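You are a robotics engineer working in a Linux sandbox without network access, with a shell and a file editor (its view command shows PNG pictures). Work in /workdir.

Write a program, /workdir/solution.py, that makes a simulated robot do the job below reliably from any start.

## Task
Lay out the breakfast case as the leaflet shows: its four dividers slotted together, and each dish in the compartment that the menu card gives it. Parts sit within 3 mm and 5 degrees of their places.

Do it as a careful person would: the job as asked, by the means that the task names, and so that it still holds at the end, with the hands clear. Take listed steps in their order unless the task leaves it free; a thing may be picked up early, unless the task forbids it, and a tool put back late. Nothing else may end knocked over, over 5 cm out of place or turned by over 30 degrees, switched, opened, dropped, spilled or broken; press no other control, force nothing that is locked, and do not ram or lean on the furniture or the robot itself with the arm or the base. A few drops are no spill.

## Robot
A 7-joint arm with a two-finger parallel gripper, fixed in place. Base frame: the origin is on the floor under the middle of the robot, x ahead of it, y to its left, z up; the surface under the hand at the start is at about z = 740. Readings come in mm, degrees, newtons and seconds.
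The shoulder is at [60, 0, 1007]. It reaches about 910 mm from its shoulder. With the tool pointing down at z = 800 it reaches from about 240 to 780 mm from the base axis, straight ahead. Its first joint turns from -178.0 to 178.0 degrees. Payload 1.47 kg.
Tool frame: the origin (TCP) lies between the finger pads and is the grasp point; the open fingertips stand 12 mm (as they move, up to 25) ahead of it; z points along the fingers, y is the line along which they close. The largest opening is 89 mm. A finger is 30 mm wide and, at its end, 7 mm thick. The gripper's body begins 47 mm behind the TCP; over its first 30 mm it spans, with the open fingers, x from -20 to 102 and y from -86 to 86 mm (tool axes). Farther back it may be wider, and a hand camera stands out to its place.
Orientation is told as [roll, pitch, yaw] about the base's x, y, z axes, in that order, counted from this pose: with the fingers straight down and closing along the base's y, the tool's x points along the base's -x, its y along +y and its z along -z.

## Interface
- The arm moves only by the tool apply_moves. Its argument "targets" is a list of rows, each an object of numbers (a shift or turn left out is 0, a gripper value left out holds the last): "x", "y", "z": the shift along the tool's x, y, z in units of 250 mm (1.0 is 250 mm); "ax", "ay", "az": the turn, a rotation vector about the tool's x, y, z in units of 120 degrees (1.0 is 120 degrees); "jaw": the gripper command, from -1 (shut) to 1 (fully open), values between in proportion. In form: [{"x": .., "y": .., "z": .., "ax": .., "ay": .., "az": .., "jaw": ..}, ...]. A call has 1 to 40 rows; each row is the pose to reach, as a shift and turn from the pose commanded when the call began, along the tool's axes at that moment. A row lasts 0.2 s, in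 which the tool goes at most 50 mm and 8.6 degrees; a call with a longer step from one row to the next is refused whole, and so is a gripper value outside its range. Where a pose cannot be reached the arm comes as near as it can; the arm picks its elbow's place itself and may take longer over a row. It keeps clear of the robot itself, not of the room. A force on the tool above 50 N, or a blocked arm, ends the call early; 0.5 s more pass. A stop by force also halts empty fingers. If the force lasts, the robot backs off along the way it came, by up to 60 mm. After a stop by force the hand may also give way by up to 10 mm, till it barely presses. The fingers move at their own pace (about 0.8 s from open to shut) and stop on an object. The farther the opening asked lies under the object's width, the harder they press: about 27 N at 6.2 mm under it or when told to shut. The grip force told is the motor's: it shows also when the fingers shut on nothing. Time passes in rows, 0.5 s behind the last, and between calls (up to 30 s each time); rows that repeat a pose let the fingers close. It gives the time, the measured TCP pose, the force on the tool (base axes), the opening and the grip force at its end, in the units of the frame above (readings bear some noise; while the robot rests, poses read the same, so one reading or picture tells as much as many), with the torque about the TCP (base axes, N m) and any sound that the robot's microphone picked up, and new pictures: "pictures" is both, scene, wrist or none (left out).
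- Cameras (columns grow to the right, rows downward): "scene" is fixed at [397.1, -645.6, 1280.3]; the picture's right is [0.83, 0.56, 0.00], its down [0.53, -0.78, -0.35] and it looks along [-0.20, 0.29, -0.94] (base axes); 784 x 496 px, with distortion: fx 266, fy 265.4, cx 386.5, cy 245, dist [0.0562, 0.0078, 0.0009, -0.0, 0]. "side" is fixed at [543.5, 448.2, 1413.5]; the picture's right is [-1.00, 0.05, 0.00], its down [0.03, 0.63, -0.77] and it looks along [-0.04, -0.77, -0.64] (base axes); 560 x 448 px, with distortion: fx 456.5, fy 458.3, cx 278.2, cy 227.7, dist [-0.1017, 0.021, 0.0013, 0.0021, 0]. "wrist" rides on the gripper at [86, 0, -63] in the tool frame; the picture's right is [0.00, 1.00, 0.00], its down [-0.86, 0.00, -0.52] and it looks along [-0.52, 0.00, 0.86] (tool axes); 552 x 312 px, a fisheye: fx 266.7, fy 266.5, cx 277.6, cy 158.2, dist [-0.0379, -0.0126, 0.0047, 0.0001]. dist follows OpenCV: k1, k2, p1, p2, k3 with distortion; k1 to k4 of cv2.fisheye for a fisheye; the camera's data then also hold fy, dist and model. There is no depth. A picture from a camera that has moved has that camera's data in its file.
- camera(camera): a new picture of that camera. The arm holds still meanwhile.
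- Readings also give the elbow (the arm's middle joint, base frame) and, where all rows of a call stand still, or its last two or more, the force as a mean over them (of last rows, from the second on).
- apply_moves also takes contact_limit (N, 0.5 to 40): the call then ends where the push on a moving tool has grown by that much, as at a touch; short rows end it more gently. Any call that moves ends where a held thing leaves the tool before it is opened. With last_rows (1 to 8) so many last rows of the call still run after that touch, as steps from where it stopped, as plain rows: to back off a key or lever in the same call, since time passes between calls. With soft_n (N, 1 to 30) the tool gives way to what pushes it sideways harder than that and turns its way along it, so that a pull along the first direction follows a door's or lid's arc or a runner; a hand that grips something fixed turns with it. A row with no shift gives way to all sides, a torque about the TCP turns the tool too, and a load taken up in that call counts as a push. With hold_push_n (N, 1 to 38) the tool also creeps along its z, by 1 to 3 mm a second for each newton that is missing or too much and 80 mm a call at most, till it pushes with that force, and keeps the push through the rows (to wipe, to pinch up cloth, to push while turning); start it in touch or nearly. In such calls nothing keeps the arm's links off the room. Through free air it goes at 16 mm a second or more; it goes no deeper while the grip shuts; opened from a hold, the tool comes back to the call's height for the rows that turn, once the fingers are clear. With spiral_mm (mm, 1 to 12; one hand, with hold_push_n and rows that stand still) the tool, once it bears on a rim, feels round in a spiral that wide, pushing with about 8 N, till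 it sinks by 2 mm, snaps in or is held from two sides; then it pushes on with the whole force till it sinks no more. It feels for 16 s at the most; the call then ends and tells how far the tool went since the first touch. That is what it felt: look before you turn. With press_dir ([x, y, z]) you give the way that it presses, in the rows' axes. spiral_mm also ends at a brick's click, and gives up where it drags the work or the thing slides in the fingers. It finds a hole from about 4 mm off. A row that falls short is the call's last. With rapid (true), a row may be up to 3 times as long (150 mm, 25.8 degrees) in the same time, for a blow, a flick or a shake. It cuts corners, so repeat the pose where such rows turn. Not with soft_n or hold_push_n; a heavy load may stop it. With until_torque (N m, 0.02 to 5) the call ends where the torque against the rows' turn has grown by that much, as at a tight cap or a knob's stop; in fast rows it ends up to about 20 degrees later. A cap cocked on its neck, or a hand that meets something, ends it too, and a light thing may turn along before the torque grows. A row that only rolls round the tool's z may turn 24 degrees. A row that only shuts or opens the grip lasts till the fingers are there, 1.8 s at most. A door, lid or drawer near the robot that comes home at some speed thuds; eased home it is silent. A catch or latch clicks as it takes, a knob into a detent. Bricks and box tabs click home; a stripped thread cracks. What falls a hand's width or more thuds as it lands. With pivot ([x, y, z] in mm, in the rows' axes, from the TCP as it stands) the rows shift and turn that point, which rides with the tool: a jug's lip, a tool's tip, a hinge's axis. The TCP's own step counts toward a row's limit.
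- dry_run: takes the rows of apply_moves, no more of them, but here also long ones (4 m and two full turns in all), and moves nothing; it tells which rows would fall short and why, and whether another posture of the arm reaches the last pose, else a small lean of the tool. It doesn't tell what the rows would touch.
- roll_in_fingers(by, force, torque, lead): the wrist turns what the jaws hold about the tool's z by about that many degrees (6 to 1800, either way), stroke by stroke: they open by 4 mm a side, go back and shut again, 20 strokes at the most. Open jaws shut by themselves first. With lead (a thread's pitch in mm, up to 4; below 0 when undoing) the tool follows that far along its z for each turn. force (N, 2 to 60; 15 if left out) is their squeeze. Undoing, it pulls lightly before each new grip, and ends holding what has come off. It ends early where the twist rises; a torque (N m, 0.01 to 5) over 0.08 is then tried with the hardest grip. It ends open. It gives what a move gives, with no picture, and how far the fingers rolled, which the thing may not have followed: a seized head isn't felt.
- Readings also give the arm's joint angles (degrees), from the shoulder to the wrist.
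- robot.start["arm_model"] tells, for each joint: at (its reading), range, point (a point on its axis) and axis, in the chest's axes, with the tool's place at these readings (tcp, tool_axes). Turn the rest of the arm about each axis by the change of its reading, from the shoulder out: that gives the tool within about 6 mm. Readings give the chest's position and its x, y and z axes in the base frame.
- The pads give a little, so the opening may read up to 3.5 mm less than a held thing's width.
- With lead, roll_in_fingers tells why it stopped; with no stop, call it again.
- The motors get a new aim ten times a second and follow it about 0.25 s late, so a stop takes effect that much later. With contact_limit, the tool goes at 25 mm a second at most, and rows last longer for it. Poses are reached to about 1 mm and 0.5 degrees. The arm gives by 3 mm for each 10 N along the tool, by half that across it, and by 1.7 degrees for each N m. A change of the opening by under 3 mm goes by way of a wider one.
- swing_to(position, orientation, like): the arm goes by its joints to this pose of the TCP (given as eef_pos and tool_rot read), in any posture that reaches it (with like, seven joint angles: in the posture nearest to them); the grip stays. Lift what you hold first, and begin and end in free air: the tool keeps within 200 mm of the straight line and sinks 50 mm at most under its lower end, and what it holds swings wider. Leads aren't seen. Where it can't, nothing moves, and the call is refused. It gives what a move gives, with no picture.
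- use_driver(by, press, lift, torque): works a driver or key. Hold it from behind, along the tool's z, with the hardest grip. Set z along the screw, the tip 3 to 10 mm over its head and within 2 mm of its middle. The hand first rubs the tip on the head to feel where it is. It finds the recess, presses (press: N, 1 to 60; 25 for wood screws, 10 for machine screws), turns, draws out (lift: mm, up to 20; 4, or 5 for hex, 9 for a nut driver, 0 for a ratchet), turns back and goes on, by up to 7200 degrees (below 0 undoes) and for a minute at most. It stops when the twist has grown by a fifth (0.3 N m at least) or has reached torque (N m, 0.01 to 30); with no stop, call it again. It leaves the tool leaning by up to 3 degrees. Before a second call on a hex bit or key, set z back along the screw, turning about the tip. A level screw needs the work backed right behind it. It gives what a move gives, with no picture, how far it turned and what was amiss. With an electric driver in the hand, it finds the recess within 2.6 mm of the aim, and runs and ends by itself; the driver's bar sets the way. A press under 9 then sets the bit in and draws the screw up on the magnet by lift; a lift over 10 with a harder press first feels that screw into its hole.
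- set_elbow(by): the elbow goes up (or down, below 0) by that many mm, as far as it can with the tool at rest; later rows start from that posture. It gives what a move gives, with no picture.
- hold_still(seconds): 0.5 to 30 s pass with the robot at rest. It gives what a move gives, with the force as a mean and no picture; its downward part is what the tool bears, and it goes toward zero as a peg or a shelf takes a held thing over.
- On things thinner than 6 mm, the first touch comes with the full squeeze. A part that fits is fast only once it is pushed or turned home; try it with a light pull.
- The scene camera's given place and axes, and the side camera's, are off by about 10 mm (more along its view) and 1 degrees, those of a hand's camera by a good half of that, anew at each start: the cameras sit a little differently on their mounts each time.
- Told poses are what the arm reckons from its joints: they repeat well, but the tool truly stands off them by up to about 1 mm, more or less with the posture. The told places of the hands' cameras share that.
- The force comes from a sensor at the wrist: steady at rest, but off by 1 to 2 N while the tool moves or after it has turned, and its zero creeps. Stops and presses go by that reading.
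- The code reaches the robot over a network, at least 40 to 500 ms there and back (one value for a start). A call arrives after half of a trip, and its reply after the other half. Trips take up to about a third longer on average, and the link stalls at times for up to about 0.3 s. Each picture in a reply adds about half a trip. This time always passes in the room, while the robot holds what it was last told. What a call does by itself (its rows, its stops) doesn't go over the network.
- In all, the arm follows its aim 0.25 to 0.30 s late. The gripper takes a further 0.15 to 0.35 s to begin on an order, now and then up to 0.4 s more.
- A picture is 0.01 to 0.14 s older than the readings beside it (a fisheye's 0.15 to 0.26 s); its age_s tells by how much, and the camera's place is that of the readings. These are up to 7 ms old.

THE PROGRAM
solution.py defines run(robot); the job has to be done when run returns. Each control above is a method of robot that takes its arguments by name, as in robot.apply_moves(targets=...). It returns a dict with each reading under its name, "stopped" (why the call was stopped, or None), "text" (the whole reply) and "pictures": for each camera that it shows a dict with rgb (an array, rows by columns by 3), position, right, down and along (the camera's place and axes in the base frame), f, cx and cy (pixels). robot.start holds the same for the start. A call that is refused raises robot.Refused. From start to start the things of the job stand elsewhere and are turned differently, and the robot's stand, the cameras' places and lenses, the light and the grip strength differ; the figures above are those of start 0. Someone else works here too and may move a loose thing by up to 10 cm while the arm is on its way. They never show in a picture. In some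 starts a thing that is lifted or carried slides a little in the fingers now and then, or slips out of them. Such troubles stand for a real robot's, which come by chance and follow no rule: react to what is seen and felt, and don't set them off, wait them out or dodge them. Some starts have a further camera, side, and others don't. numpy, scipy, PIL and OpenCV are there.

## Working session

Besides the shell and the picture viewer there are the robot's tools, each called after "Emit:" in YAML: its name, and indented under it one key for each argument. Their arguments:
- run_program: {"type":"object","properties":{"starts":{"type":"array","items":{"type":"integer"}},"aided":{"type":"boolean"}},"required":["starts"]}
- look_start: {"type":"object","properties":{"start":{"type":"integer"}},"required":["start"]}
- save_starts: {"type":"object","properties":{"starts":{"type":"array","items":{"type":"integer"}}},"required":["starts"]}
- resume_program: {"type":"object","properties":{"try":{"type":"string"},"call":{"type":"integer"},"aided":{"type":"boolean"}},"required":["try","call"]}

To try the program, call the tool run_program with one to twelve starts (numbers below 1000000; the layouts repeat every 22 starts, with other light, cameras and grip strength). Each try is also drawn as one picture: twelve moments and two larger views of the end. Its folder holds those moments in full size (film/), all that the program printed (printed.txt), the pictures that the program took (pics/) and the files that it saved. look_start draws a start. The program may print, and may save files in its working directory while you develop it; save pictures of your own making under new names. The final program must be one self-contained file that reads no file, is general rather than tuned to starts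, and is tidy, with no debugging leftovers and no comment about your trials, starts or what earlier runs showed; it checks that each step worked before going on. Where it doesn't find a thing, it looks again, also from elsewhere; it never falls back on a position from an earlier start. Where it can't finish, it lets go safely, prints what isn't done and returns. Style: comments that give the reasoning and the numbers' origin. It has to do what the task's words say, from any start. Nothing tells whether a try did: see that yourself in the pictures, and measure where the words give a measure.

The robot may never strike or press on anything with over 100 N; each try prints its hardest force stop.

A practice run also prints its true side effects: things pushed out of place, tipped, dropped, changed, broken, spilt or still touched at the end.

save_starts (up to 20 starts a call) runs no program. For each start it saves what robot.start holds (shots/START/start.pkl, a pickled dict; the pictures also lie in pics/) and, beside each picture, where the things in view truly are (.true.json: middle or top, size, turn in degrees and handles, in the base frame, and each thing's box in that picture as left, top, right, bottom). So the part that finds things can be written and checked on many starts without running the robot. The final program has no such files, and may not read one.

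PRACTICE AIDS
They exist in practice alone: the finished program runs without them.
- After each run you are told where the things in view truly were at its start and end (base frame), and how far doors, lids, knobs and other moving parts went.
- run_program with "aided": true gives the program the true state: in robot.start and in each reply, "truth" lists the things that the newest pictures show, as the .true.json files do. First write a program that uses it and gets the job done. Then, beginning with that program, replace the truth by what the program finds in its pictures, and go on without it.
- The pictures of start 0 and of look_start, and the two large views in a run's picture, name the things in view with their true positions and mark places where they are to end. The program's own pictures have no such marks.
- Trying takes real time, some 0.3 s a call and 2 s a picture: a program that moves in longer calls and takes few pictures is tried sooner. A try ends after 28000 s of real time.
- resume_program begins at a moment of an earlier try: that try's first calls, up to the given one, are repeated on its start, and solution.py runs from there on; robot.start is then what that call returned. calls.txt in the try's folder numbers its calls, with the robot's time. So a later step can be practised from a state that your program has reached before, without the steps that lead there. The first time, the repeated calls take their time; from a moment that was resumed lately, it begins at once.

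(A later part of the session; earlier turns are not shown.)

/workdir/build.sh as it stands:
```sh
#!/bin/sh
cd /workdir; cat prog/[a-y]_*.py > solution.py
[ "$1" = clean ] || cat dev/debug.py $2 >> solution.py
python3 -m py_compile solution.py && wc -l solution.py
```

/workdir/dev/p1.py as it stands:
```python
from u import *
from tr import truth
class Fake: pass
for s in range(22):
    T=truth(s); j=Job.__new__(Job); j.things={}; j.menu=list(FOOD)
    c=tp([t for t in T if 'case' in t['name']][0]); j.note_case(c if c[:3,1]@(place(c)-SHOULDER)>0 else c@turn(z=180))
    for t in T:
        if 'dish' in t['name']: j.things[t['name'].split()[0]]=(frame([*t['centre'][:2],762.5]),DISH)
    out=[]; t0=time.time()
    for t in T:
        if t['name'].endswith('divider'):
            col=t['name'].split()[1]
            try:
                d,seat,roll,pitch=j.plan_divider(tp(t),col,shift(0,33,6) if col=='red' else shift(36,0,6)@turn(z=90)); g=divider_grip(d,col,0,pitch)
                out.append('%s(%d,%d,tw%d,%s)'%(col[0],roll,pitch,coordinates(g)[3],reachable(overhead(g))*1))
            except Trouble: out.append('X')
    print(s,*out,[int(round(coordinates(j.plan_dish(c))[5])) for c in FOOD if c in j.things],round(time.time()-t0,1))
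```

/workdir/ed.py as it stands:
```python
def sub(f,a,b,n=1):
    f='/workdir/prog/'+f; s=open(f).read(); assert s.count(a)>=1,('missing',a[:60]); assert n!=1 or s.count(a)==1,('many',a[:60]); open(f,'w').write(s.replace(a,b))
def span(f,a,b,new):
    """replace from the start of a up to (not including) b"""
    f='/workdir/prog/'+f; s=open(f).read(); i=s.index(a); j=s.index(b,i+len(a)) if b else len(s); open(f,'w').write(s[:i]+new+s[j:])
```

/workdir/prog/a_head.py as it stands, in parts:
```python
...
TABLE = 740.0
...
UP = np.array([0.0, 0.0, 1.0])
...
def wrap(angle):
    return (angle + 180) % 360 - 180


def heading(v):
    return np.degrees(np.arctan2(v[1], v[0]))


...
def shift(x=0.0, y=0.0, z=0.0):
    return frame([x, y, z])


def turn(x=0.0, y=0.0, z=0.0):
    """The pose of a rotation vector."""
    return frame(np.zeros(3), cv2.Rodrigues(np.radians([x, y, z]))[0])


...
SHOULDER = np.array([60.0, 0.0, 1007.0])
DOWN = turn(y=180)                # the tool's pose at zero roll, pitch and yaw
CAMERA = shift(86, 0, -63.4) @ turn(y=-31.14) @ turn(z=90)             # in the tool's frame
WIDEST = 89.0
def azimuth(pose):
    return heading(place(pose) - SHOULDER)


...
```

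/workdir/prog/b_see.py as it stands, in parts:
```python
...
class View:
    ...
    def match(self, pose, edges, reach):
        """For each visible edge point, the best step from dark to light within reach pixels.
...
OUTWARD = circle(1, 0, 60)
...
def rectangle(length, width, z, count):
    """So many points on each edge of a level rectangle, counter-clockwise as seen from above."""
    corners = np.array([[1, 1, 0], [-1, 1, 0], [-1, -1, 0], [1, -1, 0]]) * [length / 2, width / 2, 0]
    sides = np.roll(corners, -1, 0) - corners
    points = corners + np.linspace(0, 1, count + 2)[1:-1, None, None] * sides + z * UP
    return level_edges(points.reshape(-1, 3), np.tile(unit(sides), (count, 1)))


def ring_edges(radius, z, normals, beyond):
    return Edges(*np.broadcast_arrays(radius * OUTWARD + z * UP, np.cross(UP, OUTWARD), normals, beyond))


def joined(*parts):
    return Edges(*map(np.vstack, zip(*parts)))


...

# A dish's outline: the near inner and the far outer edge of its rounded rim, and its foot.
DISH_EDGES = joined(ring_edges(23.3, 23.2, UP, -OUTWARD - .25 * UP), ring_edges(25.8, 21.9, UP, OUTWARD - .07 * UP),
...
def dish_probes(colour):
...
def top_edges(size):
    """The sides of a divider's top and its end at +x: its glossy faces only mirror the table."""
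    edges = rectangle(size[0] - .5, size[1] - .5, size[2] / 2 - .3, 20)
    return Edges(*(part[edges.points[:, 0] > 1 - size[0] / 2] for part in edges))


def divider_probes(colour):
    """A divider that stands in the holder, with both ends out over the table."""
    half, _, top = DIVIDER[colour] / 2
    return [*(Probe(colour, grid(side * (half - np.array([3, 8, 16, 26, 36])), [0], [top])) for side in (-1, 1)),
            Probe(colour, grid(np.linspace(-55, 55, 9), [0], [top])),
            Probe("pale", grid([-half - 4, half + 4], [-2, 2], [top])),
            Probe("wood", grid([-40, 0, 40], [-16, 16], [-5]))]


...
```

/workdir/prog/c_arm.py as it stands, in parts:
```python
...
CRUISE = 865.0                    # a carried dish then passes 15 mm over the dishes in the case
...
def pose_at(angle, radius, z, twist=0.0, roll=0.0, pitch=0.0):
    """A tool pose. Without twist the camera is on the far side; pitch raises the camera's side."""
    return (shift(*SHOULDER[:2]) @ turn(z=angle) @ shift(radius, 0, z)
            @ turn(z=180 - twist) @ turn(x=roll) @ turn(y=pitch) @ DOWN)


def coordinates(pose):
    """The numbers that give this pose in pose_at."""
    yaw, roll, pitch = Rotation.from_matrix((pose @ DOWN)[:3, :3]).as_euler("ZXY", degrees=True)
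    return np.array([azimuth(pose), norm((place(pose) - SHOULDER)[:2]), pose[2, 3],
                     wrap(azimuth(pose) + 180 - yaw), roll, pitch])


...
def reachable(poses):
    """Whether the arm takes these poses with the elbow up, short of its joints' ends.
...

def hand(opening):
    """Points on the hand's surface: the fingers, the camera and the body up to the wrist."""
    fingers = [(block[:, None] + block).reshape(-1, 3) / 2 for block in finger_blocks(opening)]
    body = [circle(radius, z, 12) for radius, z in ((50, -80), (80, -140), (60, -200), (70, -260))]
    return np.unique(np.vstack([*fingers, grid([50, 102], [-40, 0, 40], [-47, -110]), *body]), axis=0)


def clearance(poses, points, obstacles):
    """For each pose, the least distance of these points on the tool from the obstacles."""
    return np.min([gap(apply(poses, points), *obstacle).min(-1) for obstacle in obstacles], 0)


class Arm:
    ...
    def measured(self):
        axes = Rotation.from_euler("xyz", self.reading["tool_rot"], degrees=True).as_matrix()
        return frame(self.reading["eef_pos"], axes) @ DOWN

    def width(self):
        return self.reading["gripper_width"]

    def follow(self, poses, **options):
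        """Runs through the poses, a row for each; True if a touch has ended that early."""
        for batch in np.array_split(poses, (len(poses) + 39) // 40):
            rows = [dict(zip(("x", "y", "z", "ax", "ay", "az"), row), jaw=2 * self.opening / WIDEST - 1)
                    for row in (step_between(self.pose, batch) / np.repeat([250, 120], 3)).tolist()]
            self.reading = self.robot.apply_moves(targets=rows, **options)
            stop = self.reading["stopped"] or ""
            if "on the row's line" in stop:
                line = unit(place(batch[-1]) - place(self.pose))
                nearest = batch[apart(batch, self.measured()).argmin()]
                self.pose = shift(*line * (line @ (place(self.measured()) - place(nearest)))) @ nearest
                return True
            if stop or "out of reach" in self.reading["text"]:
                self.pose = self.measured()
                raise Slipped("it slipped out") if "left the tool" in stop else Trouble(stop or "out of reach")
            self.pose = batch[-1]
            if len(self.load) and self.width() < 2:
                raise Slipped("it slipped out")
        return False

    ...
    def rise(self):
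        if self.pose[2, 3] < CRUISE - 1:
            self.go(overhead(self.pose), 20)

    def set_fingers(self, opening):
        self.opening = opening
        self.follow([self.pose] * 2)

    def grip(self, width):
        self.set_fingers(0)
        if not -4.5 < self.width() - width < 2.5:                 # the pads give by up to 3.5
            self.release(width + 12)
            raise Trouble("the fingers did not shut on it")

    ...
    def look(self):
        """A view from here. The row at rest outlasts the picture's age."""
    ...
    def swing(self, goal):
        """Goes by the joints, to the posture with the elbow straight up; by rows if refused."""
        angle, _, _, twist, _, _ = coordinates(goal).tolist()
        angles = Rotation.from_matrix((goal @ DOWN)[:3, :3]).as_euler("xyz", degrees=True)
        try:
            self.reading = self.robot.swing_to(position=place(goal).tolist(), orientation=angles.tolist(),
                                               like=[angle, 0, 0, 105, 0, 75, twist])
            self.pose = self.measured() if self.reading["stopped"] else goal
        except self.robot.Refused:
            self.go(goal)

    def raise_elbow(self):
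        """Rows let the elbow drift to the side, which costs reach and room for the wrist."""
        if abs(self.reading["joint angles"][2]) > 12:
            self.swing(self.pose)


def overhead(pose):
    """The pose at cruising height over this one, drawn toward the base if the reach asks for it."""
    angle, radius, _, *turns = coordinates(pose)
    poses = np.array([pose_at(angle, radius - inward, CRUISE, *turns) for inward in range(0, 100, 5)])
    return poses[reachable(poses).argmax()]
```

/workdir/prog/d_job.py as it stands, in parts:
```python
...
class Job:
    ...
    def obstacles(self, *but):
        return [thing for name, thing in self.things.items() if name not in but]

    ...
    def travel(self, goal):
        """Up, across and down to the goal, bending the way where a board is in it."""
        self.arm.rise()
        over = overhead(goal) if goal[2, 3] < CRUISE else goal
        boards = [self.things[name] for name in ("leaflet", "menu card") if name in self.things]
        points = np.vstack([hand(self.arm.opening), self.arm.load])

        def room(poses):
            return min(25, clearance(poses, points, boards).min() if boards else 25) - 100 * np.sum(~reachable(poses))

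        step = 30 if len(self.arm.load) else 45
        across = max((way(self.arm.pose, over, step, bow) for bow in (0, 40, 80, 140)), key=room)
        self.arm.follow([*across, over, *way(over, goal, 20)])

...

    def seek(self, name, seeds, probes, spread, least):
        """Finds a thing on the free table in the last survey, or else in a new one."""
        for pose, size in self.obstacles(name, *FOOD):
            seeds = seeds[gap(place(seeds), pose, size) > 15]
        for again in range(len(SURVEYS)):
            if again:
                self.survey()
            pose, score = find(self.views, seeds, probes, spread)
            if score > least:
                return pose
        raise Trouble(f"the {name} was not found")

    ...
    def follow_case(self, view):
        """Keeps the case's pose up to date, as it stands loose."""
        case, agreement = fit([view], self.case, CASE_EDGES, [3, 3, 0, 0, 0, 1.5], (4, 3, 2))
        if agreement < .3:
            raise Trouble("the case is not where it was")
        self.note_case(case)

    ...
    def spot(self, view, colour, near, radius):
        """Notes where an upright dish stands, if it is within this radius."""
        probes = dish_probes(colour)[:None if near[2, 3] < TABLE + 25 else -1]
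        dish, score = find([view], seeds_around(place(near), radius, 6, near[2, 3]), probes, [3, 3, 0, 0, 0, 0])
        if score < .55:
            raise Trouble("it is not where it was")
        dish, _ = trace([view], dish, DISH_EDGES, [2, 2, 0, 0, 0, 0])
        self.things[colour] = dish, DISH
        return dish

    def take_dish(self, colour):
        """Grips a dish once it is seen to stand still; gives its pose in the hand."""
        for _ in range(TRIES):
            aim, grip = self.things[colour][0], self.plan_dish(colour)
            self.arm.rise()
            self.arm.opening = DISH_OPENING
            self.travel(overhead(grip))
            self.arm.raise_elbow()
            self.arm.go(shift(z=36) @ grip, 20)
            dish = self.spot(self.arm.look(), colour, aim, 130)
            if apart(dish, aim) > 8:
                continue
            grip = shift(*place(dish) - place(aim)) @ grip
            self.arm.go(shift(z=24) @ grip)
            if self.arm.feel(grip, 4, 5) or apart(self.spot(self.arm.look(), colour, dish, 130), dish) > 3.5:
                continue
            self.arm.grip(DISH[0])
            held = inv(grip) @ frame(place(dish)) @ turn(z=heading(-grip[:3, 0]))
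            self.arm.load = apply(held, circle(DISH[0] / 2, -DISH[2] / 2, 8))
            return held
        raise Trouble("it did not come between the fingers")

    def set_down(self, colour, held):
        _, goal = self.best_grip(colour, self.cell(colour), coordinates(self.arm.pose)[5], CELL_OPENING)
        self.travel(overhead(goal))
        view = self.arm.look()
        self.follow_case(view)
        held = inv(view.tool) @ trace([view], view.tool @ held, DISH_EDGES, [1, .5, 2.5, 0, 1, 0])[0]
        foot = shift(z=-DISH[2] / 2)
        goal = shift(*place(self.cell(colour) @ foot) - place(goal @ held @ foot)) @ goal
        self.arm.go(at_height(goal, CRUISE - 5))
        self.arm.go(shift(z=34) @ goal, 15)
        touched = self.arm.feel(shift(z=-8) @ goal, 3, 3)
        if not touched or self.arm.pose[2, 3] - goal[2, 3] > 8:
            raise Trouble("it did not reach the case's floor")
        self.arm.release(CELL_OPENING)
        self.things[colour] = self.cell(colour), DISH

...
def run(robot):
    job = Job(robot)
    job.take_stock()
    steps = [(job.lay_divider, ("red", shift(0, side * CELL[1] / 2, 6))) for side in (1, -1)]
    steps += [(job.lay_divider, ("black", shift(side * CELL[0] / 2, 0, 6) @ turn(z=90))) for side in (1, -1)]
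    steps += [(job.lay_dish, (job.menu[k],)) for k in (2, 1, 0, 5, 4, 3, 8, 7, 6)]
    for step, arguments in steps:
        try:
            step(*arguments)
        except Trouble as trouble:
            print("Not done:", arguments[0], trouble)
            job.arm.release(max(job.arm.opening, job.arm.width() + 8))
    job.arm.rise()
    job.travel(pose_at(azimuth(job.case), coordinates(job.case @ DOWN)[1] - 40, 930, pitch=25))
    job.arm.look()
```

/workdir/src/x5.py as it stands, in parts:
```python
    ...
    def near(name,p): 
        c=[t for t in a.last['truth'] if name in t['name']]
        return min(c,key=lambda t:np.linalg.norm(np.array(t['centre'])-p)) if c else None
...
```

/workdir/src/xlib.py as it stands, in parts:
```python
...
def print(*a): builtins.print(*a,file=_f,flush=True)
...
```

View /workdir/v/a.png

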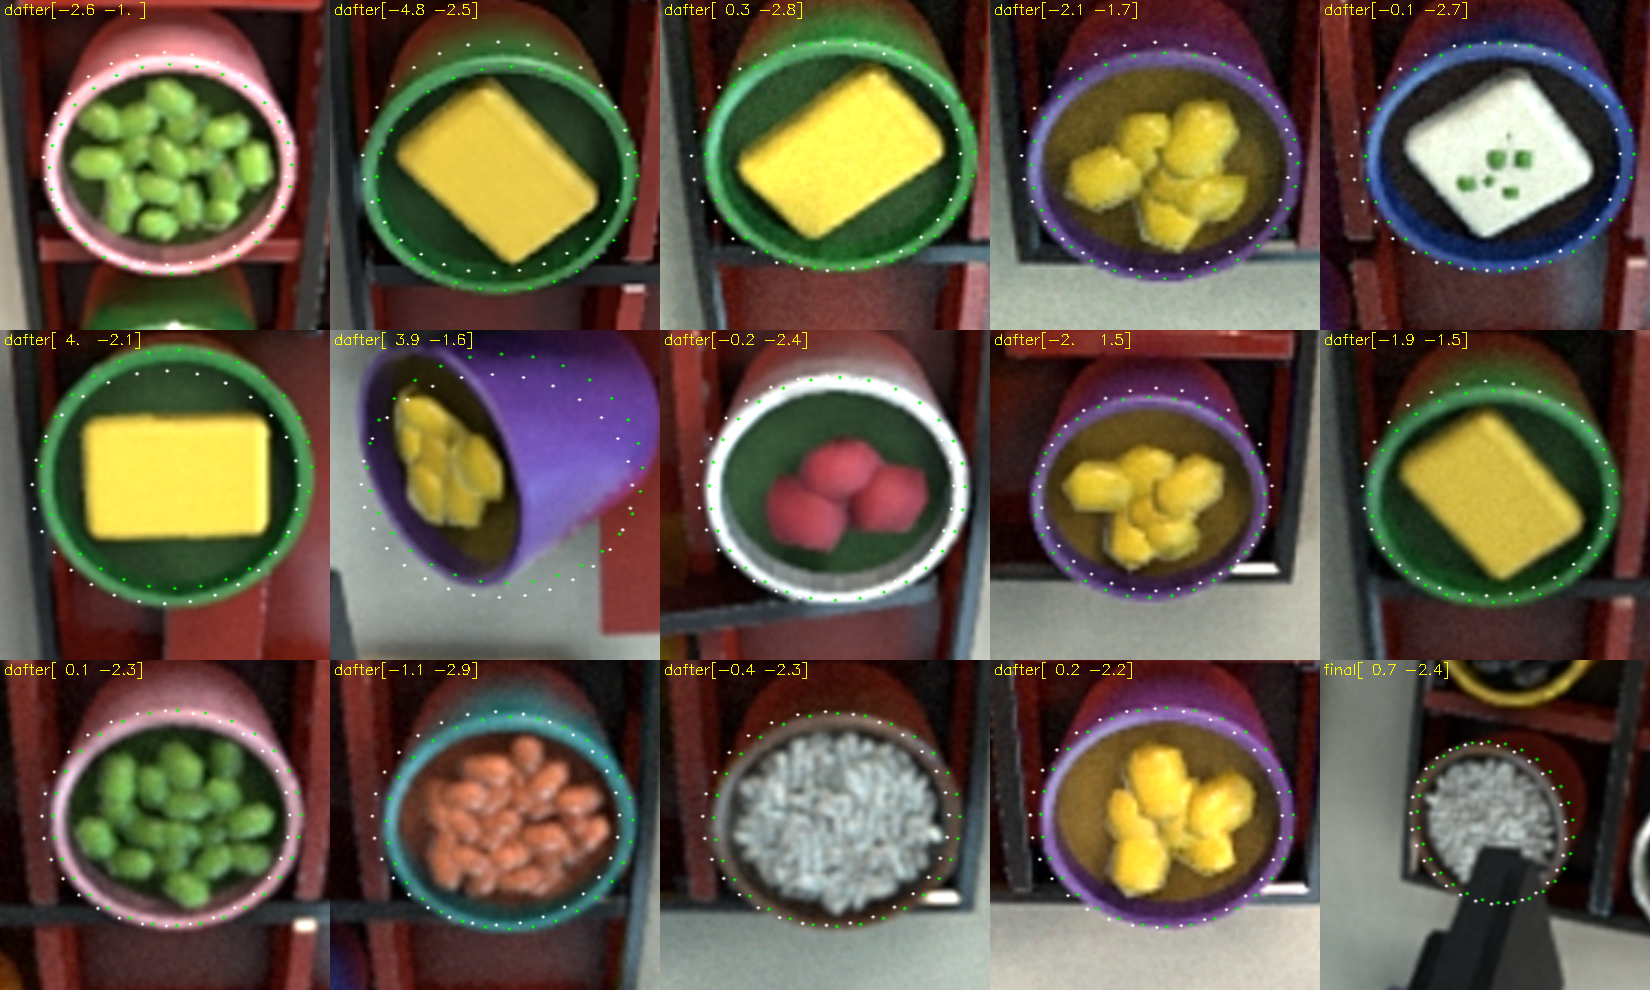

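```bash
cd /workdir && python3 - <<'E'
from ed import *
span('b_see.py',"# A dish's outline: the near",'DISCS =','''RIM_EDGES = joined(ring_edges(23.2, 22.9, UP, -UP), ring_edges(25.8, 22.4, UP, -UP))
DISH_EDGES = joined(RIM_EDGES, ring_edges(21.8, -22.5, OUTWARD - .07 * UP, -UP))

''')
sub('a_head.py','''DOWN = turn(y=180)                # the tool's pose at zero roll, pitch and yaw
''','''UNTURNED = turn(y=180)            # the tool's pose at zero roll, pitch and yaw
DOWN = turn(x=180)                # fingers down, with the camera toward +x
''')
sub('c_arm.py','turn(z=180 - twist) @ turn(x=roll) @ turn(y=pitch) @ DOWN','turn(z=-twist) @ turn(x=roll) @ turn(y=-pitch) @ DOWN')
sub('c_arm.py','wrap(azimuth(pose) + 180 - yaw), roll, pitch]','wrap(azimuth(pose) - yaw), roll, -pitch]')
sub('c_arm.py','axes) @ DOWN','axes) @ UNTURNED')
sub('c_arm.py','(goal @ DOWN)','(goal @ UNTURNED)')
span('c_arm.py','def overhead(',None,'')
sub('c_arm.py','def hand(opening)','''def overhead(pose):
    """The pose at cruising height or above, drawn toward the base if the reach asks for it."""
    angle, radius, z, *turns = coordinates(pose)
    poses = np.array([pose_at(angle, radius - inward, max(z, CRUISE), *turns) for inward in range(0, 250, 5)])
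    return poses[reachable(poses).argmax()]


def hand(opening)''')
sub('c_arm.py','''        self.set_fingers(0)
        if not''','''        self.set_fingers(max(0, width - 7))                       # that far under, it grips fully
        if not''')
sub('c_arm.py','self.width() < 2:','self.width() < self.opening + 2:')
sub('d_job.py','turn(x=roll) @ turn(y=pitch)','turn(x=roll) @ turn(y=-pitch)')
sub('d_job.py','heading(-grip[:3, 0])','heading(grip[:3, 0])')
sub('d_job.py','over = overhead(goal) if goal[2, 3] < CRUISE else goal','over = overhead(goal)')
span('d_job.py','        probes = dish_probes(colour)[:None','        dish, score','''        on_table = near[2, 3] < TABLE + 25
        probes = dish_probes(colour)[:None if on_table else -1]
''')
sub('d_job.py','dish, DISH_EDGES, [2, 2','dish, DISH_EDGES if on_table else RIM_EDGES, [2, 2')
sub('d_job.py','[1, .5, 2.5, 0, 1, 0]','[.7, .3, 2.5, 0, .7, 0]')
sub('d_job.py','agreement < .3:','agreement < .2:')
span('b_see.py','''    """The sides of a divider's top''','def divider_probes','''    """The edges of a divider's top; its glossy faces only mirror the table."""
    return rectangle(size[0] - .5, size[1] - .5, size[2] / 2 - .3, 20)


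''')
sub('d_job.py','''    def seek(self''','''    def look_round(self, spot):
        """Views of a spot from four sides, each from as far out as the boards allow."""
        self.arm.rise()
        self.arm.set_fingers(WIDEST)
        views = []
        for twist in np.array([135, 45, -45, -135]) * (1 if coordinates(self.arm.pose)[3] > 0 else -1):
            for out in (70, 30, -10, -50):
                station = overhead(shift(*spot[:2, 3], 930) @ turn(z=azimuth(spot) - twist) @ shift(out) @ DOWN)
                if reachable(station) and clearance(station, hand(WIDEST), self.obstacles()) > 20:
                    self.travel(station)
                    self.arm.raise_elbow()
                    views.append(self.arm.look())
                    break
        return views

    def seek(self''')
sub('d_job.py','''job.arm.width() + 8))
''','''job.arm.width() + 8))
            if isinstance(trouble, Slipped):
                job.look_round(job.arm.pose)
''')
E
cat > dev/sum.py <<'E'
import sys,glob,re,numpy as np
for d in sorted(glob.glob(f'/workdir/runs/{sys.argv[1]}*'),key=lambda d:(d.split('start')[0],int(re.findall(r'start(\d+)',d)[0]))):
    try: L=open(d+'/out.txt').read().split('\n')
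    except: continue
    cur='';out=[];ins=[];ph='';last=''
    for l in L:
        l=re.sub(' +',' ',l)
        if l.startswith('lay_'): cur=l.split()[1]
        if l and l[0]!=' ': ph=l.split()[0]; ins+=[[]]*(ph=='slot_in')
        m=re.match(r' #(\d+) t\d+ \[(.*?)\]',l)
        if m and ph=='slot_in': ins[-1].append(round(float(m[2].split(',')[2])))
        if 'held thing' in l: out.append(f'SLIP {cur} #{m[1]} [{m[2]}] '+re.findall(r'row \d+',l)[0])
        if 'TROUBLE' in l:
            msg=' '.join(l.split()[3:])
            if msg!=last and 'slipped' not in msg: out.append(cur+': '+msg)
            last=msg
        else: last=''
        if any(k in l for k in('REFUSED','OUTOF','Error')): out.append(cur+':'+l[:110])
        if l.startswith(('recover','right_','nudge')): out.append(' '.join(l.split()[:3]))
        if l.startswith('END'): out.append('t'+l.split()[2])
    print(d.split('/')[-1],str(ins).replace(' ',''),'; '.join(out))
E
./build.sh; python3 dev/p1.py | grep -v '^[0-9]* r(0,10,[^ ]* b(0,10,[^ ]* r(0,10,[^ ]* b(0,10'
```

```text
1084 solution.py
4 r(0,10,tw-66,1) b(-4,20,tw-71,1) r(0,10,tw-68,1) b(-16,20,tw-72,1) [0, 0, 0, 0, 0, 0, 0, 0, 0] 1.2
5 r(0,10,tw-40,1) b(0,20,tw-47,1) r(0,10,tw-43,1) b(-8,30,tw-50,1) [0, 0, 0, 0, 0, 0, 0, 0, 0] 1.1
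7 r(0,10,tw-14,1) b(0,10,tw-22,1) r(0,10,tw-17,1) b(0,20,tw-25,1) [0, 0, 0, 0, 0, 0, 0, 0, 0] 1.1
8 r(0,10,tw-60,1) b(0,10,tw-66,1) r(0,10,tw-63,1) b(-4,20,tw-67,1) [0, 0, 0, 0, 10, 0, 0, 0, 0] 1.2
9 r(0,10,tw-23,1) b(0,10,tw-31,1) r(0,10,tw-27,1) b(0,20,tw-34,1) [10, 10, 0, 10, 0, 0, 0, 0, 10] 1.3
16 r(0,10,tw-62,1) b(0,10,tw-67,1) r(0,10,tw-64,1) b(-4,10,tw-68,1) [0, 10, 10, 10, 0, 0, 0, 0, 0] 1.6
17 r(0,10,tw-65,1) b(-4,20,tw-70,1) r(0,10,tw-67,1) b(-16,20,tw-71,1) [0, 0, 0, 0, 0, 0, 0, 0, 0] 1.2
20 r(0,10,tw-31,1) b(0,10,tw-38,1) r(0,10,tw-34,1) b(0,20,tw-42,1) [0, 0, 0, 0, 0, 0, 0, 0, 0] 1.2
```

Emit:
run_program:
  starts: [18,17,52,54,58,63,70,71,72,73,74,75]
  aided: true

```text
start 18: the program ran to its end; ended at 474 s after 258 calls; force stops 0; side effects: none; picture: runs/011_start18/film.png
truly, at the start (base frame, mm): black lacquer breakfast case middle [596.0, -385.0, 755.0], turned -135.0 degrees; long red divider middle [656.0, -58.0, 761.0], turned -151.0 degrees; short black divider middle [706.0, -150.0, 761.0], turned -151.0 degrees; long red divider middle [681.0, -104.0, 761.0], turned -151.0 degrees; short black divider middle [731.0, -195.0, 761.0], turned -151.0 degrees; brown dish middle [309.0, -279.0, 762.0], turned 156.0 degrees; white dish middle [405.0, -578.0, 762.0], turned 60.0 degrees; teal dish middle [404.0, -332.0, 762.0], turned -91.0 degrees; yellow dish middle [387.0, -709.0, 762.0], turned -136.0 degrees; blue dish middle [490.0, -242.0, 762.0], turned 4.0 degrees; pink dish middle [435.0, -495.0, 762.0], turned 146.0 degrees; purple dish middle [240.0, -543.0, 762.0], turned 166.0 degrees; orange dish middle [581.0, -635.0, 762.0], turned -24.0 degrees; green dish middle [296.0, -653.0, 762.0],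 turned -120.0 degrees
truly, at the end (base frame, mm): black lacquer breakfast case middle [596.0, -385.0, 755.0], turned -135.0 degrees; long red divider middle [619.0, -408.0, 761.0], turned -135.0 degrees; short black divider middle [570.0, -410.0, 761.0], turned 135.0 degrees; long red divider middle [572.0, -362.0, 761.0], turned -135.0 degrees; short black divider middle [621.0, -360.0, 761.0], turned 135.0 degrees; brown dish middle [601.0, -288.0, 770.0], turned -160.0 degrees; white dish middle [549.0, -339.0, 770.0], turned 35.0 degrees; teal dish middle [499.0, -391.0, 770.0], turned -91.0 degrees; yellow dish middle [646.0, -334.0, 770.0], turned -154.0 degrees; blue dish middle [596.0, -386.0, 770.0], turned -50.0 degrees; pink dish middle [545.0, -437.0, 770.0], turned 161.0 degrees; purple dish middle [693.0, -381.0, 770.0], turned -122.0 degrees; orange dish middle [641.0, -432.0, 770.0], turned 24.0 degrees; green dish middle [592.0, -482.0, 770.0], turned -86.0 degrees; divider holder middle [694.0, -127.0, 748.0], turned -151.0 degrees; leaflet middle [861.0, -527.0, 873.0], turned -126.0 degrees

start 17: the program ran to its end; ended at 450 s after 248 calls; force stops 0; side effects: none; picture: runs/011_start17/film.png
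truly, at the start (base frame, mm): black lacquer breakfast case middle [590.0, 270.0, 755.0], turned -90.0 degrees; long red divider middle [473.0, 506.0, 761.0], turned -62.0 degrees; short black divider middle [565.0, 555.0, 761.0], turned -62.0 degrees; long red divider middle [519.0, 530.0, 761.0], turned -62.0 degrees; short black divider middle [611.0, 579.0, 761.0], turned -62.0 degrees; brown dish middle [398.0, -133.0, 762.0], turned -60.0 degrees; white dish middle [712.0, 5.0, 762.0], turned -72.0 degrees; teal dish middle [521.0, 27.0, 762.0], turned -137.0 degrees; yellow dish middle [672.0, -151.0, 762.0], turned 75.0 degrees; blue dish middle [636.0, 86.0, 762.0], turned -163.0 degrees; pink dish middle [495.0, -96.0, 762.0], turned -77.0 degrees; purple dish middle [368.0, 76.0, 762.0], turned -15.0 degrees; orange dish middle [430.0, 294.0, 762.0], turned -126.0 degrees; green dish middle [590.0, -72.0, 762.0], turned 92.0 degrees; divider holder middle [542.0, 542.0, 748.0], turned -62.0 degrees
truly, at the end (base frame, mm): black lacquer breakfast case middle [590.0, 270.0, 755.0], turned -90.0 degrees; long red divider middle [623.0, 271.0, 761.0], turned -90.0 degrees; short black divider middle [590.0, 234.0, 761.0], turned -178.0 degrees; long red divider middle [557.0, 269.0, 761.0], turned -90.0 degrees; short black divider middle [611.0, 579.0, 761.0], turned -62.0 degrees; brown dish middle [525.0, 342.0, 770.0], turned 0.0 degrees; white dish middle [525.0, 270.0, 770.0], turned -36.0 degrees; teal dish middle [525.0, 198.0, 770.0], turned -119.0 degrees; yellow dish middle [590.0, 342.0, 770.0], turned 123.0 degrees; blue dish middle [590.0, 270.0, 770.0], turned -133.0 degrees; pink dish middle [591.0, 198.0, 770.0], turned -47.0 degrees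; purple dish middle [657.0, 342.0, 770.0], turned 15.0 degrees; orange dish middle [656.0, 269.0, 770.0], turned -114.0 degrees; green dish middle [656.0, 197.0, 770.0], turned 117.0 degrees; leaflet middle [839.0, 306.0, 873.0], turned -98.0 degrees; divider holder middle [542.0, 542.0, 748.0], turned -62.0 degrees
Not done: black the fingers met something

start 52: the program ran to its end; ended at 528 s after 265 calls; force stops 0; side effects: none; picture: runs/011_start52/film.png
truly, at the start (base frame, mm): black lacquer breakfast case middle [505.0, 66.0, 755.0], turned 93.0 degrees; long red divider middle [571.0, 324.0, 761.0], turned -85.0 degrees; short black divider middle [674.0, 332.0, 761.0], turned -85.0 degrees; long red divider middle [623.0, 328.0, 761.0], turned -85.0 degrees; short black divider middle [726.0, 337.0, 761.0], turned -85.0 degrees; brown dish middle [590.0, -222.0, 762.0], turned -85.0 degrees; white dish middle [709.0, -215.0, 762.0], turned -121.0 degrees; teal dish middle [414.0, 303.0, 762.0], turned -155.0 degrees; yellow dish middle [527.0, -364.0, 762.0], turned -107.0 degrees; blue dish middle [786.0, -15.0, 762.0], turned 86.0 degrees; pink dish middle [676.0, -322.0, 762.0], turned -156.0 degrees; purple dish middle [490.0, -162.0, 762.0], turned -11.0 degrees; orange dish middle [685.0, 4.0, 762.0], turned 38.0 degrees; green dish middle [610.0, -103.0, 762.0], turned 23.0 degrees
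truly, at the end (base frame, mm): black lacquer breakfast case middle [504.0, 66.0, 755.0], turned 93.0 degrees; long red divider middle [536.0, 68.0, 761.0], turned -87.0 degrees; short black divider middle [505.0, 30.0, 761.0], turned -177.0 degrees; long red divider middle [470.0, 64.0, 761.0], turned -87.0 degrees; short black divider middle [501.0, 102.0, 761.0], turned -177.0 degrees; brown dish middle [434.0, 134.0, 770.0], turned -98.0 degrees; white dish middle [438.0, 61.0, 770.0], turned -138.0 degrees; teal dish middle [443.0, -10.0, 770.0], turned 164.0 degrees; yellow dish middle [500.0, 138.0, 770.0], turned -29.0 degrees; blue dish middle [504.0, 65.0, 770.0], turned 128.0 degrees; pink dish middle [508.0, -6.0, 770.0], turned -126.0 degrees; purple dish middle [567.0, 141.0, 770.0], turned 55.0 degrees; orange dish middle [571.0, 69.0, 770.0], turned 89.0 degrees; green dish middle [573.0, -2.0, 770.0], turned 35.0 degrees; divider holder middle [649.0, 330.0, 748.0], turned -85.0 degrees

start 54: the program ran to its end; ended at 423 s after 260 calls; force stops 0; side effects: none; picture: runs/011_start54/film.png
truly, at the start (base frame, mm): black lacquer breakfast case middle [626.0, 83.0, 755.0], turned -82.0 degrees; long red divider middle [447.0, 367.0, 761.0], turned -91.0 degrees; short black divider middle [551.0, 366.0, 761.0], turned -91.0 degrees; long red divider middle [499.0, 367.0, 761.0], turned -91.0 degrees; short black divider middle [603.0, 366.0, 761.0], turned -91.0 degrees; brown dish middle [608.0, -270.0, 762.0], turned -92.0 degrees; white dish middle [688.0, -396.0, 762.0], turned 3.0 degrees; teal dish middle [388.0, -40.0, 762.0], turned 28.0 degrees; yellow dish middle [593.0, -406.0, 762.0], turned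 -175.0 degrees; blue dish middle [448.0, -138.0, 762.0], turned -152.0 degrees; pink dish middle [533.0, -215.0, 762.0], turned -161.0 degrees; purple dish middle [509.0, -298.0, 762.0], turned -164.0 degrees; orange dish middle [607.0, -119.0, 762.0], turned 29.0 degrees; green dish middle [722.0, -130.0, 762.0], turned 47.0 degrees
truly, at the end (base frame, mm): black lacquer breakfast case middle [626.0, 83.0, 755.0], turned -82.0 degrees; long red divider middle [659.0, 88.0, 761.0], turned -82.0 degrees; short black divider middle [631.0, 48.0, 761.0], turned -173.0 degrees; long red divider middle [593.0, 79.0, 761.0], turned -82.0 degrees; short black divider middle [621.0, 120.0, 761.0], turned -172.0 degrees; brown dish middle [552.0, 146.0, 770.0], turned -15.0 degrees; white dish middle [560.0, 75.0, 770.0], turned 75.0 degrees; teal dish middle [570.0, 3.0, 770.0], turned 34.0 degrees; yellow dish middle [617.0, 154.0, 770.0], turned -169.0 degrees; blue dish middle [627.0, 84.0, 770.0], turned -86.0 degrees; pink dish middle [636.0, 12.0, 770.0], turned -138.0 degrees; purple dish middle [682.0, 163.0, 770.0], turned -74.0 degrees; orange dish middle [692.0, 92.0, 770.0], turned 5.0 degrees; green dish middle [701.0, 21.0, 770.0], turned 59.0 degrees; leaflet middle [866.0, 162.0, 873.0], turned -87.0 degrees; divider holder middle [525.0, 366.0, 748.0], turned -91.0 degrees

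start 58: the program ran to its end; ended at 445 s after 261 calls; force stops 0; side effects: none; picture: runs/011_start58/film.png
truly, at the start (base frame, mm): black lacquer breakfast case middle [628.0, 119.0, 755.0], turned -1.0 degrees; long red divider middle [480.0, 382.0, 761.0], turned -67.0 degrees; short black divider middle [576.0, 421.0, 761.0], turned -67.0 degrees; long red divider middle [528.0, 402.0, 761.0], turned -67.0 degrees; short black divider middle [624.0, 441.0, 761.0], turned -67.0 degrees; brown dish middle [636.0, -92.0, 762.0], turned -76.0 degrees; white dish middle [404.0, -280.0, 762.0], turned -173.0 degrees; teal dish middle [718.0, -157.0, 762.0], turned -173.0 degrees; yellow dish middle [296.0, -94.0, 762.0], turned 162.0 degrees; blue dish middle [395.0, -99.0, 762.0], turned -68.0 degrees; pink dish middle [486.0, -64.0, 762.0], turned -30.0 degrees; purple dish middle [548.0, -212.0, 762.0], turned 122.0 degrees; orange dish middle [428.0, 118.0, 762.0], turned 43.0 degrees; green dish middle [680.0, -279.0, 762.0], turned 12.0 degrees; divider holder middle [552.0, 411.0, 748.0], turned -67.0 degrees
truly, at the end (base frame, mm): black lacquer breakfast case middle [627.0, 119.0, 755.0], turned -2.0 degrees; long red divider middle [628.0, 151.0, 761.0], turned 178.0 degrees; short black divider middle [663.0, 117.0, 761.0], turned -92.0 degrees; long red divider middle [627.0, 85.0, 761.0], turned 178.0 degrees; short black divider middle [592.0, 119.0, 761.0], turned -91.0 degrees; brown dish middle [553.0, 55.0, 770.0], turned -16.0 degrees; white dish middle [625.0, 53.0, 770.0], turned -88.0 degrees; teal dish middle [697.0, 52.0, 770.0], turned -107.0 degrees; yellow dish middle [556.0, 122.0, 770.0],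 turned -126.0 degrees; blue dish middle [628.0, 119.0, 770.0], turned 2.0 degrees; pink dish middle [699.0, 117.0, 770.0], turned 30.0 degrees; purple dish middle [558.0, 187.0, 770.0], turned 164.0 degrees; orange dish middle [629.0, 185.0, 770.0], turned 43.0 degrees; green dish middle [702.0, 183.0, 770.0], turned 84.0 degrees; leaflet middle [854.0, 186.0, 873.0], turned -90.0 degrees; divider holder middle [552.0, 411.0, 748.0], turned -68.0 degrees

start 63: the program ran to its end; ended at 466 s after 257 calls; force stops 0; side effects: none; picture: runs/011_start63/film.png
truly, at the start (base frame, mm): black lacquer breakfast case middle [541.0, 115.0, 755.0], turned -96.0 degrees; long red divider middle [470.0, 367.0, 761.0], turned -92.0 degrees; short black divider middle [574.0, 364.0, 761.0], turned -92.0 degrees; long red divider middle [522.0, 366.0, 761.0], turned -92.0 degrees; short black divider middle [626.0, 363.0, 761.0], turned -92.0 degrees; brown dish middle [651.0, -196.0, 762.0], turned 27.0 degrees; white dish middle [657.0, -365.0, 762.0], turned -117.0 degrees; teal dish middle [550.0, -94.0, 762.0], turned -43.0 degrees; yellow dish middle [657.0, -73.0, 762.0], turned -19.0 degrees; blue dish middle [709.0, 56.0, 762.0], turned 166.0 degrees; pink dish middle [516.0, -212.0, 762.0], turned 111.0 degrees; purple dish middle [509.0, -345.0, 762.0], turned -101.0 degrees; orange dish middle [378.0, 31.0, 762.0], turned -112.0 degrees; green dish middle [403.0, -137.0, 762.0], turned -132.0 degrees
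truly, at the end (base frame, mm): black lacquer breakfast case middle [541.0, 115.0, 755.0], turned -96.0 degrees; long red divider middle [574.0, 113.0, 761.0], turned -96.0 degrees; short black divider middle [538.0, 80.0, 761.0], turned 174.0 degrees; long red divider middle [508.0, 119.0, 761.0], turned -96.0 degrees; short black divider middle [545.0, 152.0, 761.0], turned 174.0 degrees; brown dish middle [484.0, 194.0, 770.0], turned 75.0 degrees; white dish middle [477.0, 122.0, 770.0], turned -52.0 degrees; teal dish middle [469.0, 51.0, 770.0], turned -25.0 degrees; yellow dish middle [549.0, 187.0, 770.0], turned 23.0 degrees; blue dish middle [543.0, 116.0, 770.0], turned -164.0 degrees; pink dish middle [535.0, 44.0, 770.0], turned 141.0 degrees; purple dish middle [615.0, 181.0, 770.0], turned -23.0 degrees; orange dish middle [608.0, 109.0, 770.0], turned -75.0 degrees; green dish middle [600.0, 37.0, 770.0], turned -102.0 degrees; divider holder middle [548.0, 365.0, 748.0], turned -92.0 degrees; leaflet middle [887.0, 122.0, 873.0], turned -92.0 degrees

start 70: the program ran to its end; ended at 449 s after 247 calls; force stops 0; side effects: none; picture: runs/011_start70/film.png
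truly, at the start (base frame, mm): black lacquer breakfast case middle [634.0, 109.0, 755.0], turned -88.0 degrees; long red divider middle [579.0, 398.0, 761.0], turned -74.0 degrees; short black divider middle [679.0, 427.0, 761.0], turned -74.0 degrees; long red divider middle [629.0, 412.0, 761.0], turned -74.0 degrees; short black divider middle [729.0, 441.0, 761.0], turned -74.0 degrees; brown dish middle [616.0, -233.0, 762.0], turned 140.0 degrees; white dish middle [527.0, -117.0, 762.0], turned -71.0 degrees; teal dish middle [392.0, 14.0, 762.0], turned 166.0 degrees; yellow dish middle [628.0, -143.0, 762.0], turned -55.0 degrees; blue dish middle [382.0, 174.0, 762.0], turned 16.0 degrees; pink dish middle [434.0, -129.0, 762.0], turned -103.0 degrees; purple dish middle [421.0, -216.0, 762.0], turned 169.0 degrees; orange dish middle [468.0, -28.0, 762.0], turned -86.0 degrees; green dish middle [569.0, -326.0, 762.0], turned 57.0 degrees; divider holder middle [654.0, 419.0, 748.0], turned -74.0 degrees
truly, at the end (base frame, mm): black lacquer breakfast case middle [634.0, 109.0, 755.0], turned -88.0 degrees; long red divider middle [667.0, 110.0, 761.0], turned -88.0 degrees; short black divider middle [635.0, 73.0, 761.0], turned -178.0 degrees; long red divider middle [601.0, 108.0, 761.0], turned -88.0 degrees; short black divider middle [730.0, 441.0, 761.0], turned -74.0 degrees; brown dish middle [566.0, 179.0, 770.0], turned 128.0 degrees; white dish middle [569.0, 107.0, 770.0], turned -17.0 degrees; teal dish middle [572.0, 35.0, 770.0], turned 172.0 degrees; yellow dish middle [632.0, 181.0, 770.0], turned -1.0 degrees; blue dish middle [635.0, 109.0, 770.0], turned 28.0 degrees; pink dish middle [637.0, 37.0, 770.0], turned -79.0 degrees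; purple dish middle [699.0, 183.0, 770.0], turned -113.0 degrees; orange dish middle [701.0, 111.0, 770.0], turned -32.0 degrees; green dish middle [703.0, 39.0, 770.0], turned 93.0 degrees; leaflet middle [893.0, 124.0, 873.0], turned -94.0 degrees; divider holder middle [655.0, 420.0, 748.0], turned -74.0 degrees
Not done: black the fingers met something

start 71: the program ran to its end; ended at 450 s after 260 calls; force stops 0; side effects: none; picture: runs/011_start71/film.png
truly, at the start (base frame, mm): black lacquer breakfast case middle [620.0, 235.0, 755.0], turned 178.0 degrees; long red divider middle [529.0, 508.0, 761.0], turned -91.0 degrees; short black divider middle [633.0, 505.0, 761.0], turned -91.0 degrees; long red divider middle [581.0, 506.0, 761.0], turned -91.0 degrees; short black divider middle [685.0, 504.0, 761.0], turned -91.0 degrees; brown dish middle [604.0, -128.0, 762.0], turned -106.0 degrees; white dish middle [580.0, -222.0, 762.0], turned 144.0 degrees; teal dish middle [400.0, 48.0, 762.0], turned -42.0 degrees; yellow dish middle [722.0, -41.0, 762.0], turned -1.0 degrees; blue dish middle [416.0, 246.0, 762.0], turned -150.0 degrees; pink dish middle [353.0, -53.0, 762.0], turned 109.0 degrees; purple dish middle [380.0, -166.0, 762.0], turned -65.0 degrees; orange dish middle [706.0, 60.0, 762.0], turned 31.0 degrees; green dish middle [577.0, 60.0, 762.0], turned -147.0 degrees
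truly, at the end (base frame, mm): black lacquer breakfast case middle [621.0, 235.0, 755.0], turned 178.0 degrees; long red divider middle [622.0, 268.0, 761.0], turned 178.0 degrees; short black divider middle [657.0, 233.0, 761.0], turned -92.0 degrees; long red divider middle [620.0, 202.0, 761.0], turned 178.0 degrees; short black divider middle [585.0, 236.0, 761.0], turned -92.0 degrees; brown dish middle [547.0, 172.0, 770.0], turned -46.0 degrees; white dish middle [618.0, 169.0, 770.0], turned -144.0 degrees; teal dish middle [691.0, 167.0, 770.0], turned 6.0 degrees; yellow dish middle [549.0, 238.0, 770.0], turned 40.0 degrees; blue dish middle [621.0, 235.0, 770.0], turned -138.0 degrees; pink dish middle [693.0, 233.0, 770.0], turned 174.0 degrees; purple dish middle [552.0, 303.0, 770.0], turned -6.0 degrees; orange dish middle [623.0, 301.0, 770.0], turned 55.0 degrees; green dish middle [695.0, 298.0, 770.0], turned -129.0 degrees; leaflet middle [872.0, 230.0, 873.0], turned -90.0 degrees; divider holder middle [608.0, 505.0, 748.0], turned -91.0 degrees

start 72: the program ran to its end; ended at 462 s after 256 calls; force stops 0; side effects: none; picture: runs/011_start72/film.png
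truly, at the start (base frame, mm): black lacquer breakfast case middle [441.0, 127.0, 755.0], turned -82.0 degrees; long red divider middle [519.0, 468.0, 761.0], turned -115.0 degrees; short black divider middle [613.0, 423.0, 761.0], turned -115.0 degrees; long red divider middle [566.0, 445.0, 761.0], turned -115.0 degrees; short black divider middle [660.0, 401.0, 761.0], turned -115.0 degrees; brown dish middle [567.0, -151.0, 762.0], turned -141.0 degrees; white dish middle [592.0, -243.0, 762.0], turned 117.0 degrees; teal dish middle [695.0, 152.0, 762.0], turned 113.0 degrees; yellow dish middle [705.0, -151.0, 762.0], turned 27.0 degrees; blue dish middle [698.0, 254.0, 762.0], turned -54.0 degrees; pink dish middle [496.0, -302.0, 762.0], turned -40.0 degrees; purple dish middle [345.0, -58.0, 762.0], turned 165.0 degrees; orange dish middle [689.0, 63.0, 762.0], turned 26.0 degrees; green dish middle [634.0, -55.0, 762.0], turned 63.0 degrees; divider holder middle [589.0, 434.0, 748.0], turned -115.0 degrees
truly, at the end (base frame, mm): black lacquer breakfast case middle [441.0, 127.0, 755.0], turned -82.0 degrees; long red divider middle [474.0, 132.0, 761.0], turned -82.0 degrees; short black divider middle [446.0, 92.0, 761.0], turned -172.0 degrees; long red divider middle [408.0, 122.0, 761.0], turned -82.0 degrees; short black divider middle [436.0, 163.0, 761.0], turned -171.0 degrees; brown dish middle [366.0, 188.0, 770.0], turned -72.0 degrees; white dish middle [376.0, 118.0, 770.0], turned 111.0 degrees; teal dish middle [388.0, 46.0, 770.0], turned 107.0 degrees; yellow dish middle [431.0, 199.0, 770.0], turned 87.0 degrees; blue dish middle [442.0, 127.0, 770.0], turned -30.0 degrees; pink dish middle [453.0, 56.0, 770.0], turned 2.0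 degrees; purple dish middle [496.0, 208.0, 770.0], turned -129.0 degrees; orange dish middle [507.0, 137.0, 770.0], turned 74.0 degrees; green dish middle [517.0, 65.0, 770.0], turned 75.0 degrees; divider holder middle [589.0, 434.0, 748.0], turned -115.0 degrees

start 73: the program ran to its end; ended at 452 s after 266 calls; force stops 0; side effects: none; picture: runs/011_start73/film.png
truly, at the start (base frame, mm): black lacquer breakfast case middle [612.0, 241.0, 755.0], turned -86.0 degrees; long red divider middle [510.0, 547.0, 761.0], turned -115.0 degrees; short black divider middle [604.0, 503.0, 761.0], turned -115.0 degrees; long red divider middle [557.0, 525.0, 761.0], turned -115.0 degrees; short black divider middle [651.0, 481.0, 761.0], turned -115.0 degrees; brown dish middle [301.0, 2.0, 762.0], turned -8.0 degrees; white dish middle [710.0, 8.0, 762.0], turned 140.0 degrees; teal dish middle [416.0, 67.0, 762.0], turned -65.0 degrees; yellow dish middle [713.0, -98.0, 762.0], turned -111.0 degrees; blue dish middle [562.0, 63.0, 762.0], turned 55.0 degrees; pink dish middle [450.0, 181.0, 762.0], turned 149.0 degrees; purple dish middle [439.0, -28.0, 762.0], turned 96.0 degrees; orange dish middle [663.0, -255.0, 762.0], turned -63.0 degrees; green dish middle [565.0, -137.0, 762.0], turned -116.0 degrees
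truly, at the end (base frame, mm): black lacquer breakfast case middle [612.0, 241.0, 755.0], turned -86.0 degrees; long red divider middle [645.0, 243.0, 761.0], turned -86.0 degrees; short black divider middle [614.0, 205.0, 761.0], turned -176.0 degrees; long red divider middle [579.0, 238.0, 761.0], turned -86.0 degrees; short black divider middle [610.0, 276.0, 761.0], turned -176.0 degrees; brown dish middle [542.0, 308.0, 770.0], turned 34.0 degrees; white dish middle [547.0, 236.0, 770.0], turned -178.0 degrees; teal dish middle [553.0, 164.0, 770.0], turned -59.0 degrees; yellow dish middle [608.0, 312.0, 770.0], turned -141.0 degrees; blue dish middle [613.0, 241.0, 770.0], turned 13.0 degrees; pink dish middle [618.0, 169.0, 770.0], turned 143.0 degrees; purple dish middle [674.0, 317.0, 770.0], turned 148.0 degrees; orange dish middle [679.0, 245.0, 770.0], turned 9.0 degrees; green dish middle [684.0, 173.0, 770.0], turned -80.0 degrees; divider holder middle [580.0, 514.0, 748.0], turned -115.0 degrees; leaflet middle [916.0, 281.0, 873.0], turned -92.0 degrees

start 74: the program ran to its end; ended at 471 s after 261 calls; force stops 0; side effects: none; picture: runs/011_start74/film.png
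truly, at the start (base frame, mm): black lacquer breakfast case middle [505.0, 66.0, 755.0], turned 93.0 degrees; long red divider middle [571.0, 324.0, 761.0], turned -85.0 degrees; short black divider middle [674.0, 332.0, 761.0], turned -85.0 degrees; long red divider middle [623.0, 328.0, 761.0], turned -85.0 degrees; short black divider middle [726.0, 337.0, 761.0], turned -85.0 degrees; brown dish middle [590.0, -222.0, 762.0], turned -85.0 degrees; white dish middle [709.0, -215.0, 762.0], turned -121.0 degrees; teal dish middle [414.0, 303.0, 762.0], turned -155.0 degrees; yellow dish middle [527.0, -364.0, 762.0], turned -107.0 degrees; blue dish middle [786.0, -15.0, 762.0], turned 86.0 degrees; pink dish middle [676.0, -322.0, 762.0], turned -156.0 degrees; purple dish middle [490.0, -162.0, 762.0], turned -11.0 degrees; orange dish middle [685.0, 4.0, 762.0], turned 38.0 degrees; green dish middle [610.0, -103.0, 762.0], turned 23.0 degrees
truly, at the end (base frame, mm): black lacquer breakfast case middle [505.0, 66.0, 755.0], turned 93.0 degrees; long red divider middle [537.0, 68.0, 761.0], turned -87.0 degrees; short black divider middle [507.0, 30.0, 761.0], turned -177.0 degrees; long red divider middle [472.0, 64.0, 761.0], turned -87.0 degrees; short black divider middle [503.0, 102.0, 761.0], turned -177.0 degrees; brown dish middle [435.0, 134.0, 770.0], turned -97.0 degrees; white dish middle [440.0, 63.0, 770.0], turned -61.0 degrees; teal dish middle [444.0, -10.0, 770.0], turned 164.0 degrees; yellow dish middle [501.0, 138.0, 770.0], turned -29.0 degrees; blue dish middle [504.0, 66.0, 770.0], turned 134.0 degrees; pink dish middle [509.0, -6.0, 770.0], turned -130.0 degrees; purple dish middle [567.0, 142.0, 770.0], turned 55.0 degrees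; orange dish middle [572.0, 70.0, 770.0], turned 85.0 degrees; green dish middle [574.0, -2.0, 770.0], turned 35.0 degrees; divider holder middle [649.0, 330.0, 748.0], turned -85.0 degrees

start 75: the program ran to its end; ended at 491 s after 256 calls; force stops 0; side effects: none; picture: runs/011_start75/film.png
truly, at the start (base frame, mm): black lacquer breakfast case middle [572.0, -394.0, 755.0], turned -137.0 degrees; long red divider middle [736.0, -133.0, 761.0], turned -167.0 degrees; short black divider middle [759.0, -235.0, 761.0], turned -167.0 degrees; long red divider middle [747.0, -184.0, 761.0], turned -167.0 degrees; short black divider middle [771.0, -285.0, 761.0], turned -167.0 degrees; brown dish middle [147.0, -457.0, 762.0], turned -177.0 degrees; white dish middle [229.0, -326.0, 762.0], turned 53.0 degrees; teal dish middle [444.0, -632.0, 762.0], turned 142.0 degrees; yellow dish middle [339.0, -679.0, 762.0], turned 53.0 degrees; blue dish middle [373.0, -462.0, 762.0], turned -70.0 degrees; pink dish middle [336.0, -536.0, 762.0], turned 135.0 degrees; purple dish middle [191.0, -549.0, 762.0], turned 110.0 degrees; orange dish middle [433.0, -301.0, 762.0], turned 127.0 degrees; green dish middle [230.0, -638.0, 762.0], turned -68.0 degrees
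truly, at the end (base frame, mm): black lacquer breakfast case middle [572.0, -394.0, 755.0], turned -137.0 degrees; long red divider middle [595.0, -418.0, 761.0], turned -137.0 degrees; short black divider middle [546.0, -418.0, 761.0], turned 132.0 degrees; long red divider middle [550.0, -370.0, 761.0], turned -137.0 degrees; short black divider middle [599.0, -369.0, 761.0], turned 133.0 degrees; brown dish middle [580.0, -297.0, 770.0], turned 177.0 degrees; white dish middle [527.0, -346.0, 770.0], turned 29.0 degrees; teal dish middle [475.0, -396.0, 770.0], turned 160.0 degrees; yellow dish middle [625.0, -345.0, 770.0], turned 107.0 degrees; blue dish middle [572.0, -394.0, 770.0], turned -22.0 degrees; pink dish middle [519.0, -443.0, 770.0], turned 153.0 degrees; purple dish middle [670.0, -394.0, 770.0], turned -172.0 degrees; orange dish middle [617.0, -443.0, 770.0], turned 163.0 degrees; green dish middle [564.0, -492.0, 770.0], turned -33.0 degrees; leaflet middle [774.0, -531.0, 873.0], turned -135.0 degrees; divider holder middle [753.0, -209.0, 748.0], turned -167.0 degrees
```

```bash
cd /workdir; python3 dev/sum.py 011
```

```text
011_start17 [[785],[786],[786]] black: the fingers met something; t449.7
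011_start18 [[786],[793],[785],[785]] t473.4
011_start52 [[786],[788],[797,797,797,797,797],[786]] t527.5
011_start54 [[788],[785],[789],[785]] t423.2
011_start58 [[786],[791],[786],[785]] t444.7
011_start63 [[785],[785],[785],[785]] t466.2
011_start70 [[785],[785],[786]] black: the fingers met something; t449.2
011_start71 [[786],[785],[785],[786]] t449.6
011_start72 [[786],[785],[785],[785]] t461.5
011_start73 [[786],[785],[806,801,814,807,791],[785]] t451.5
011_start74 [[785],[786],[785],[786]] t470.8
011_start75 [[785],[785],[785],[785]] t490.6
```

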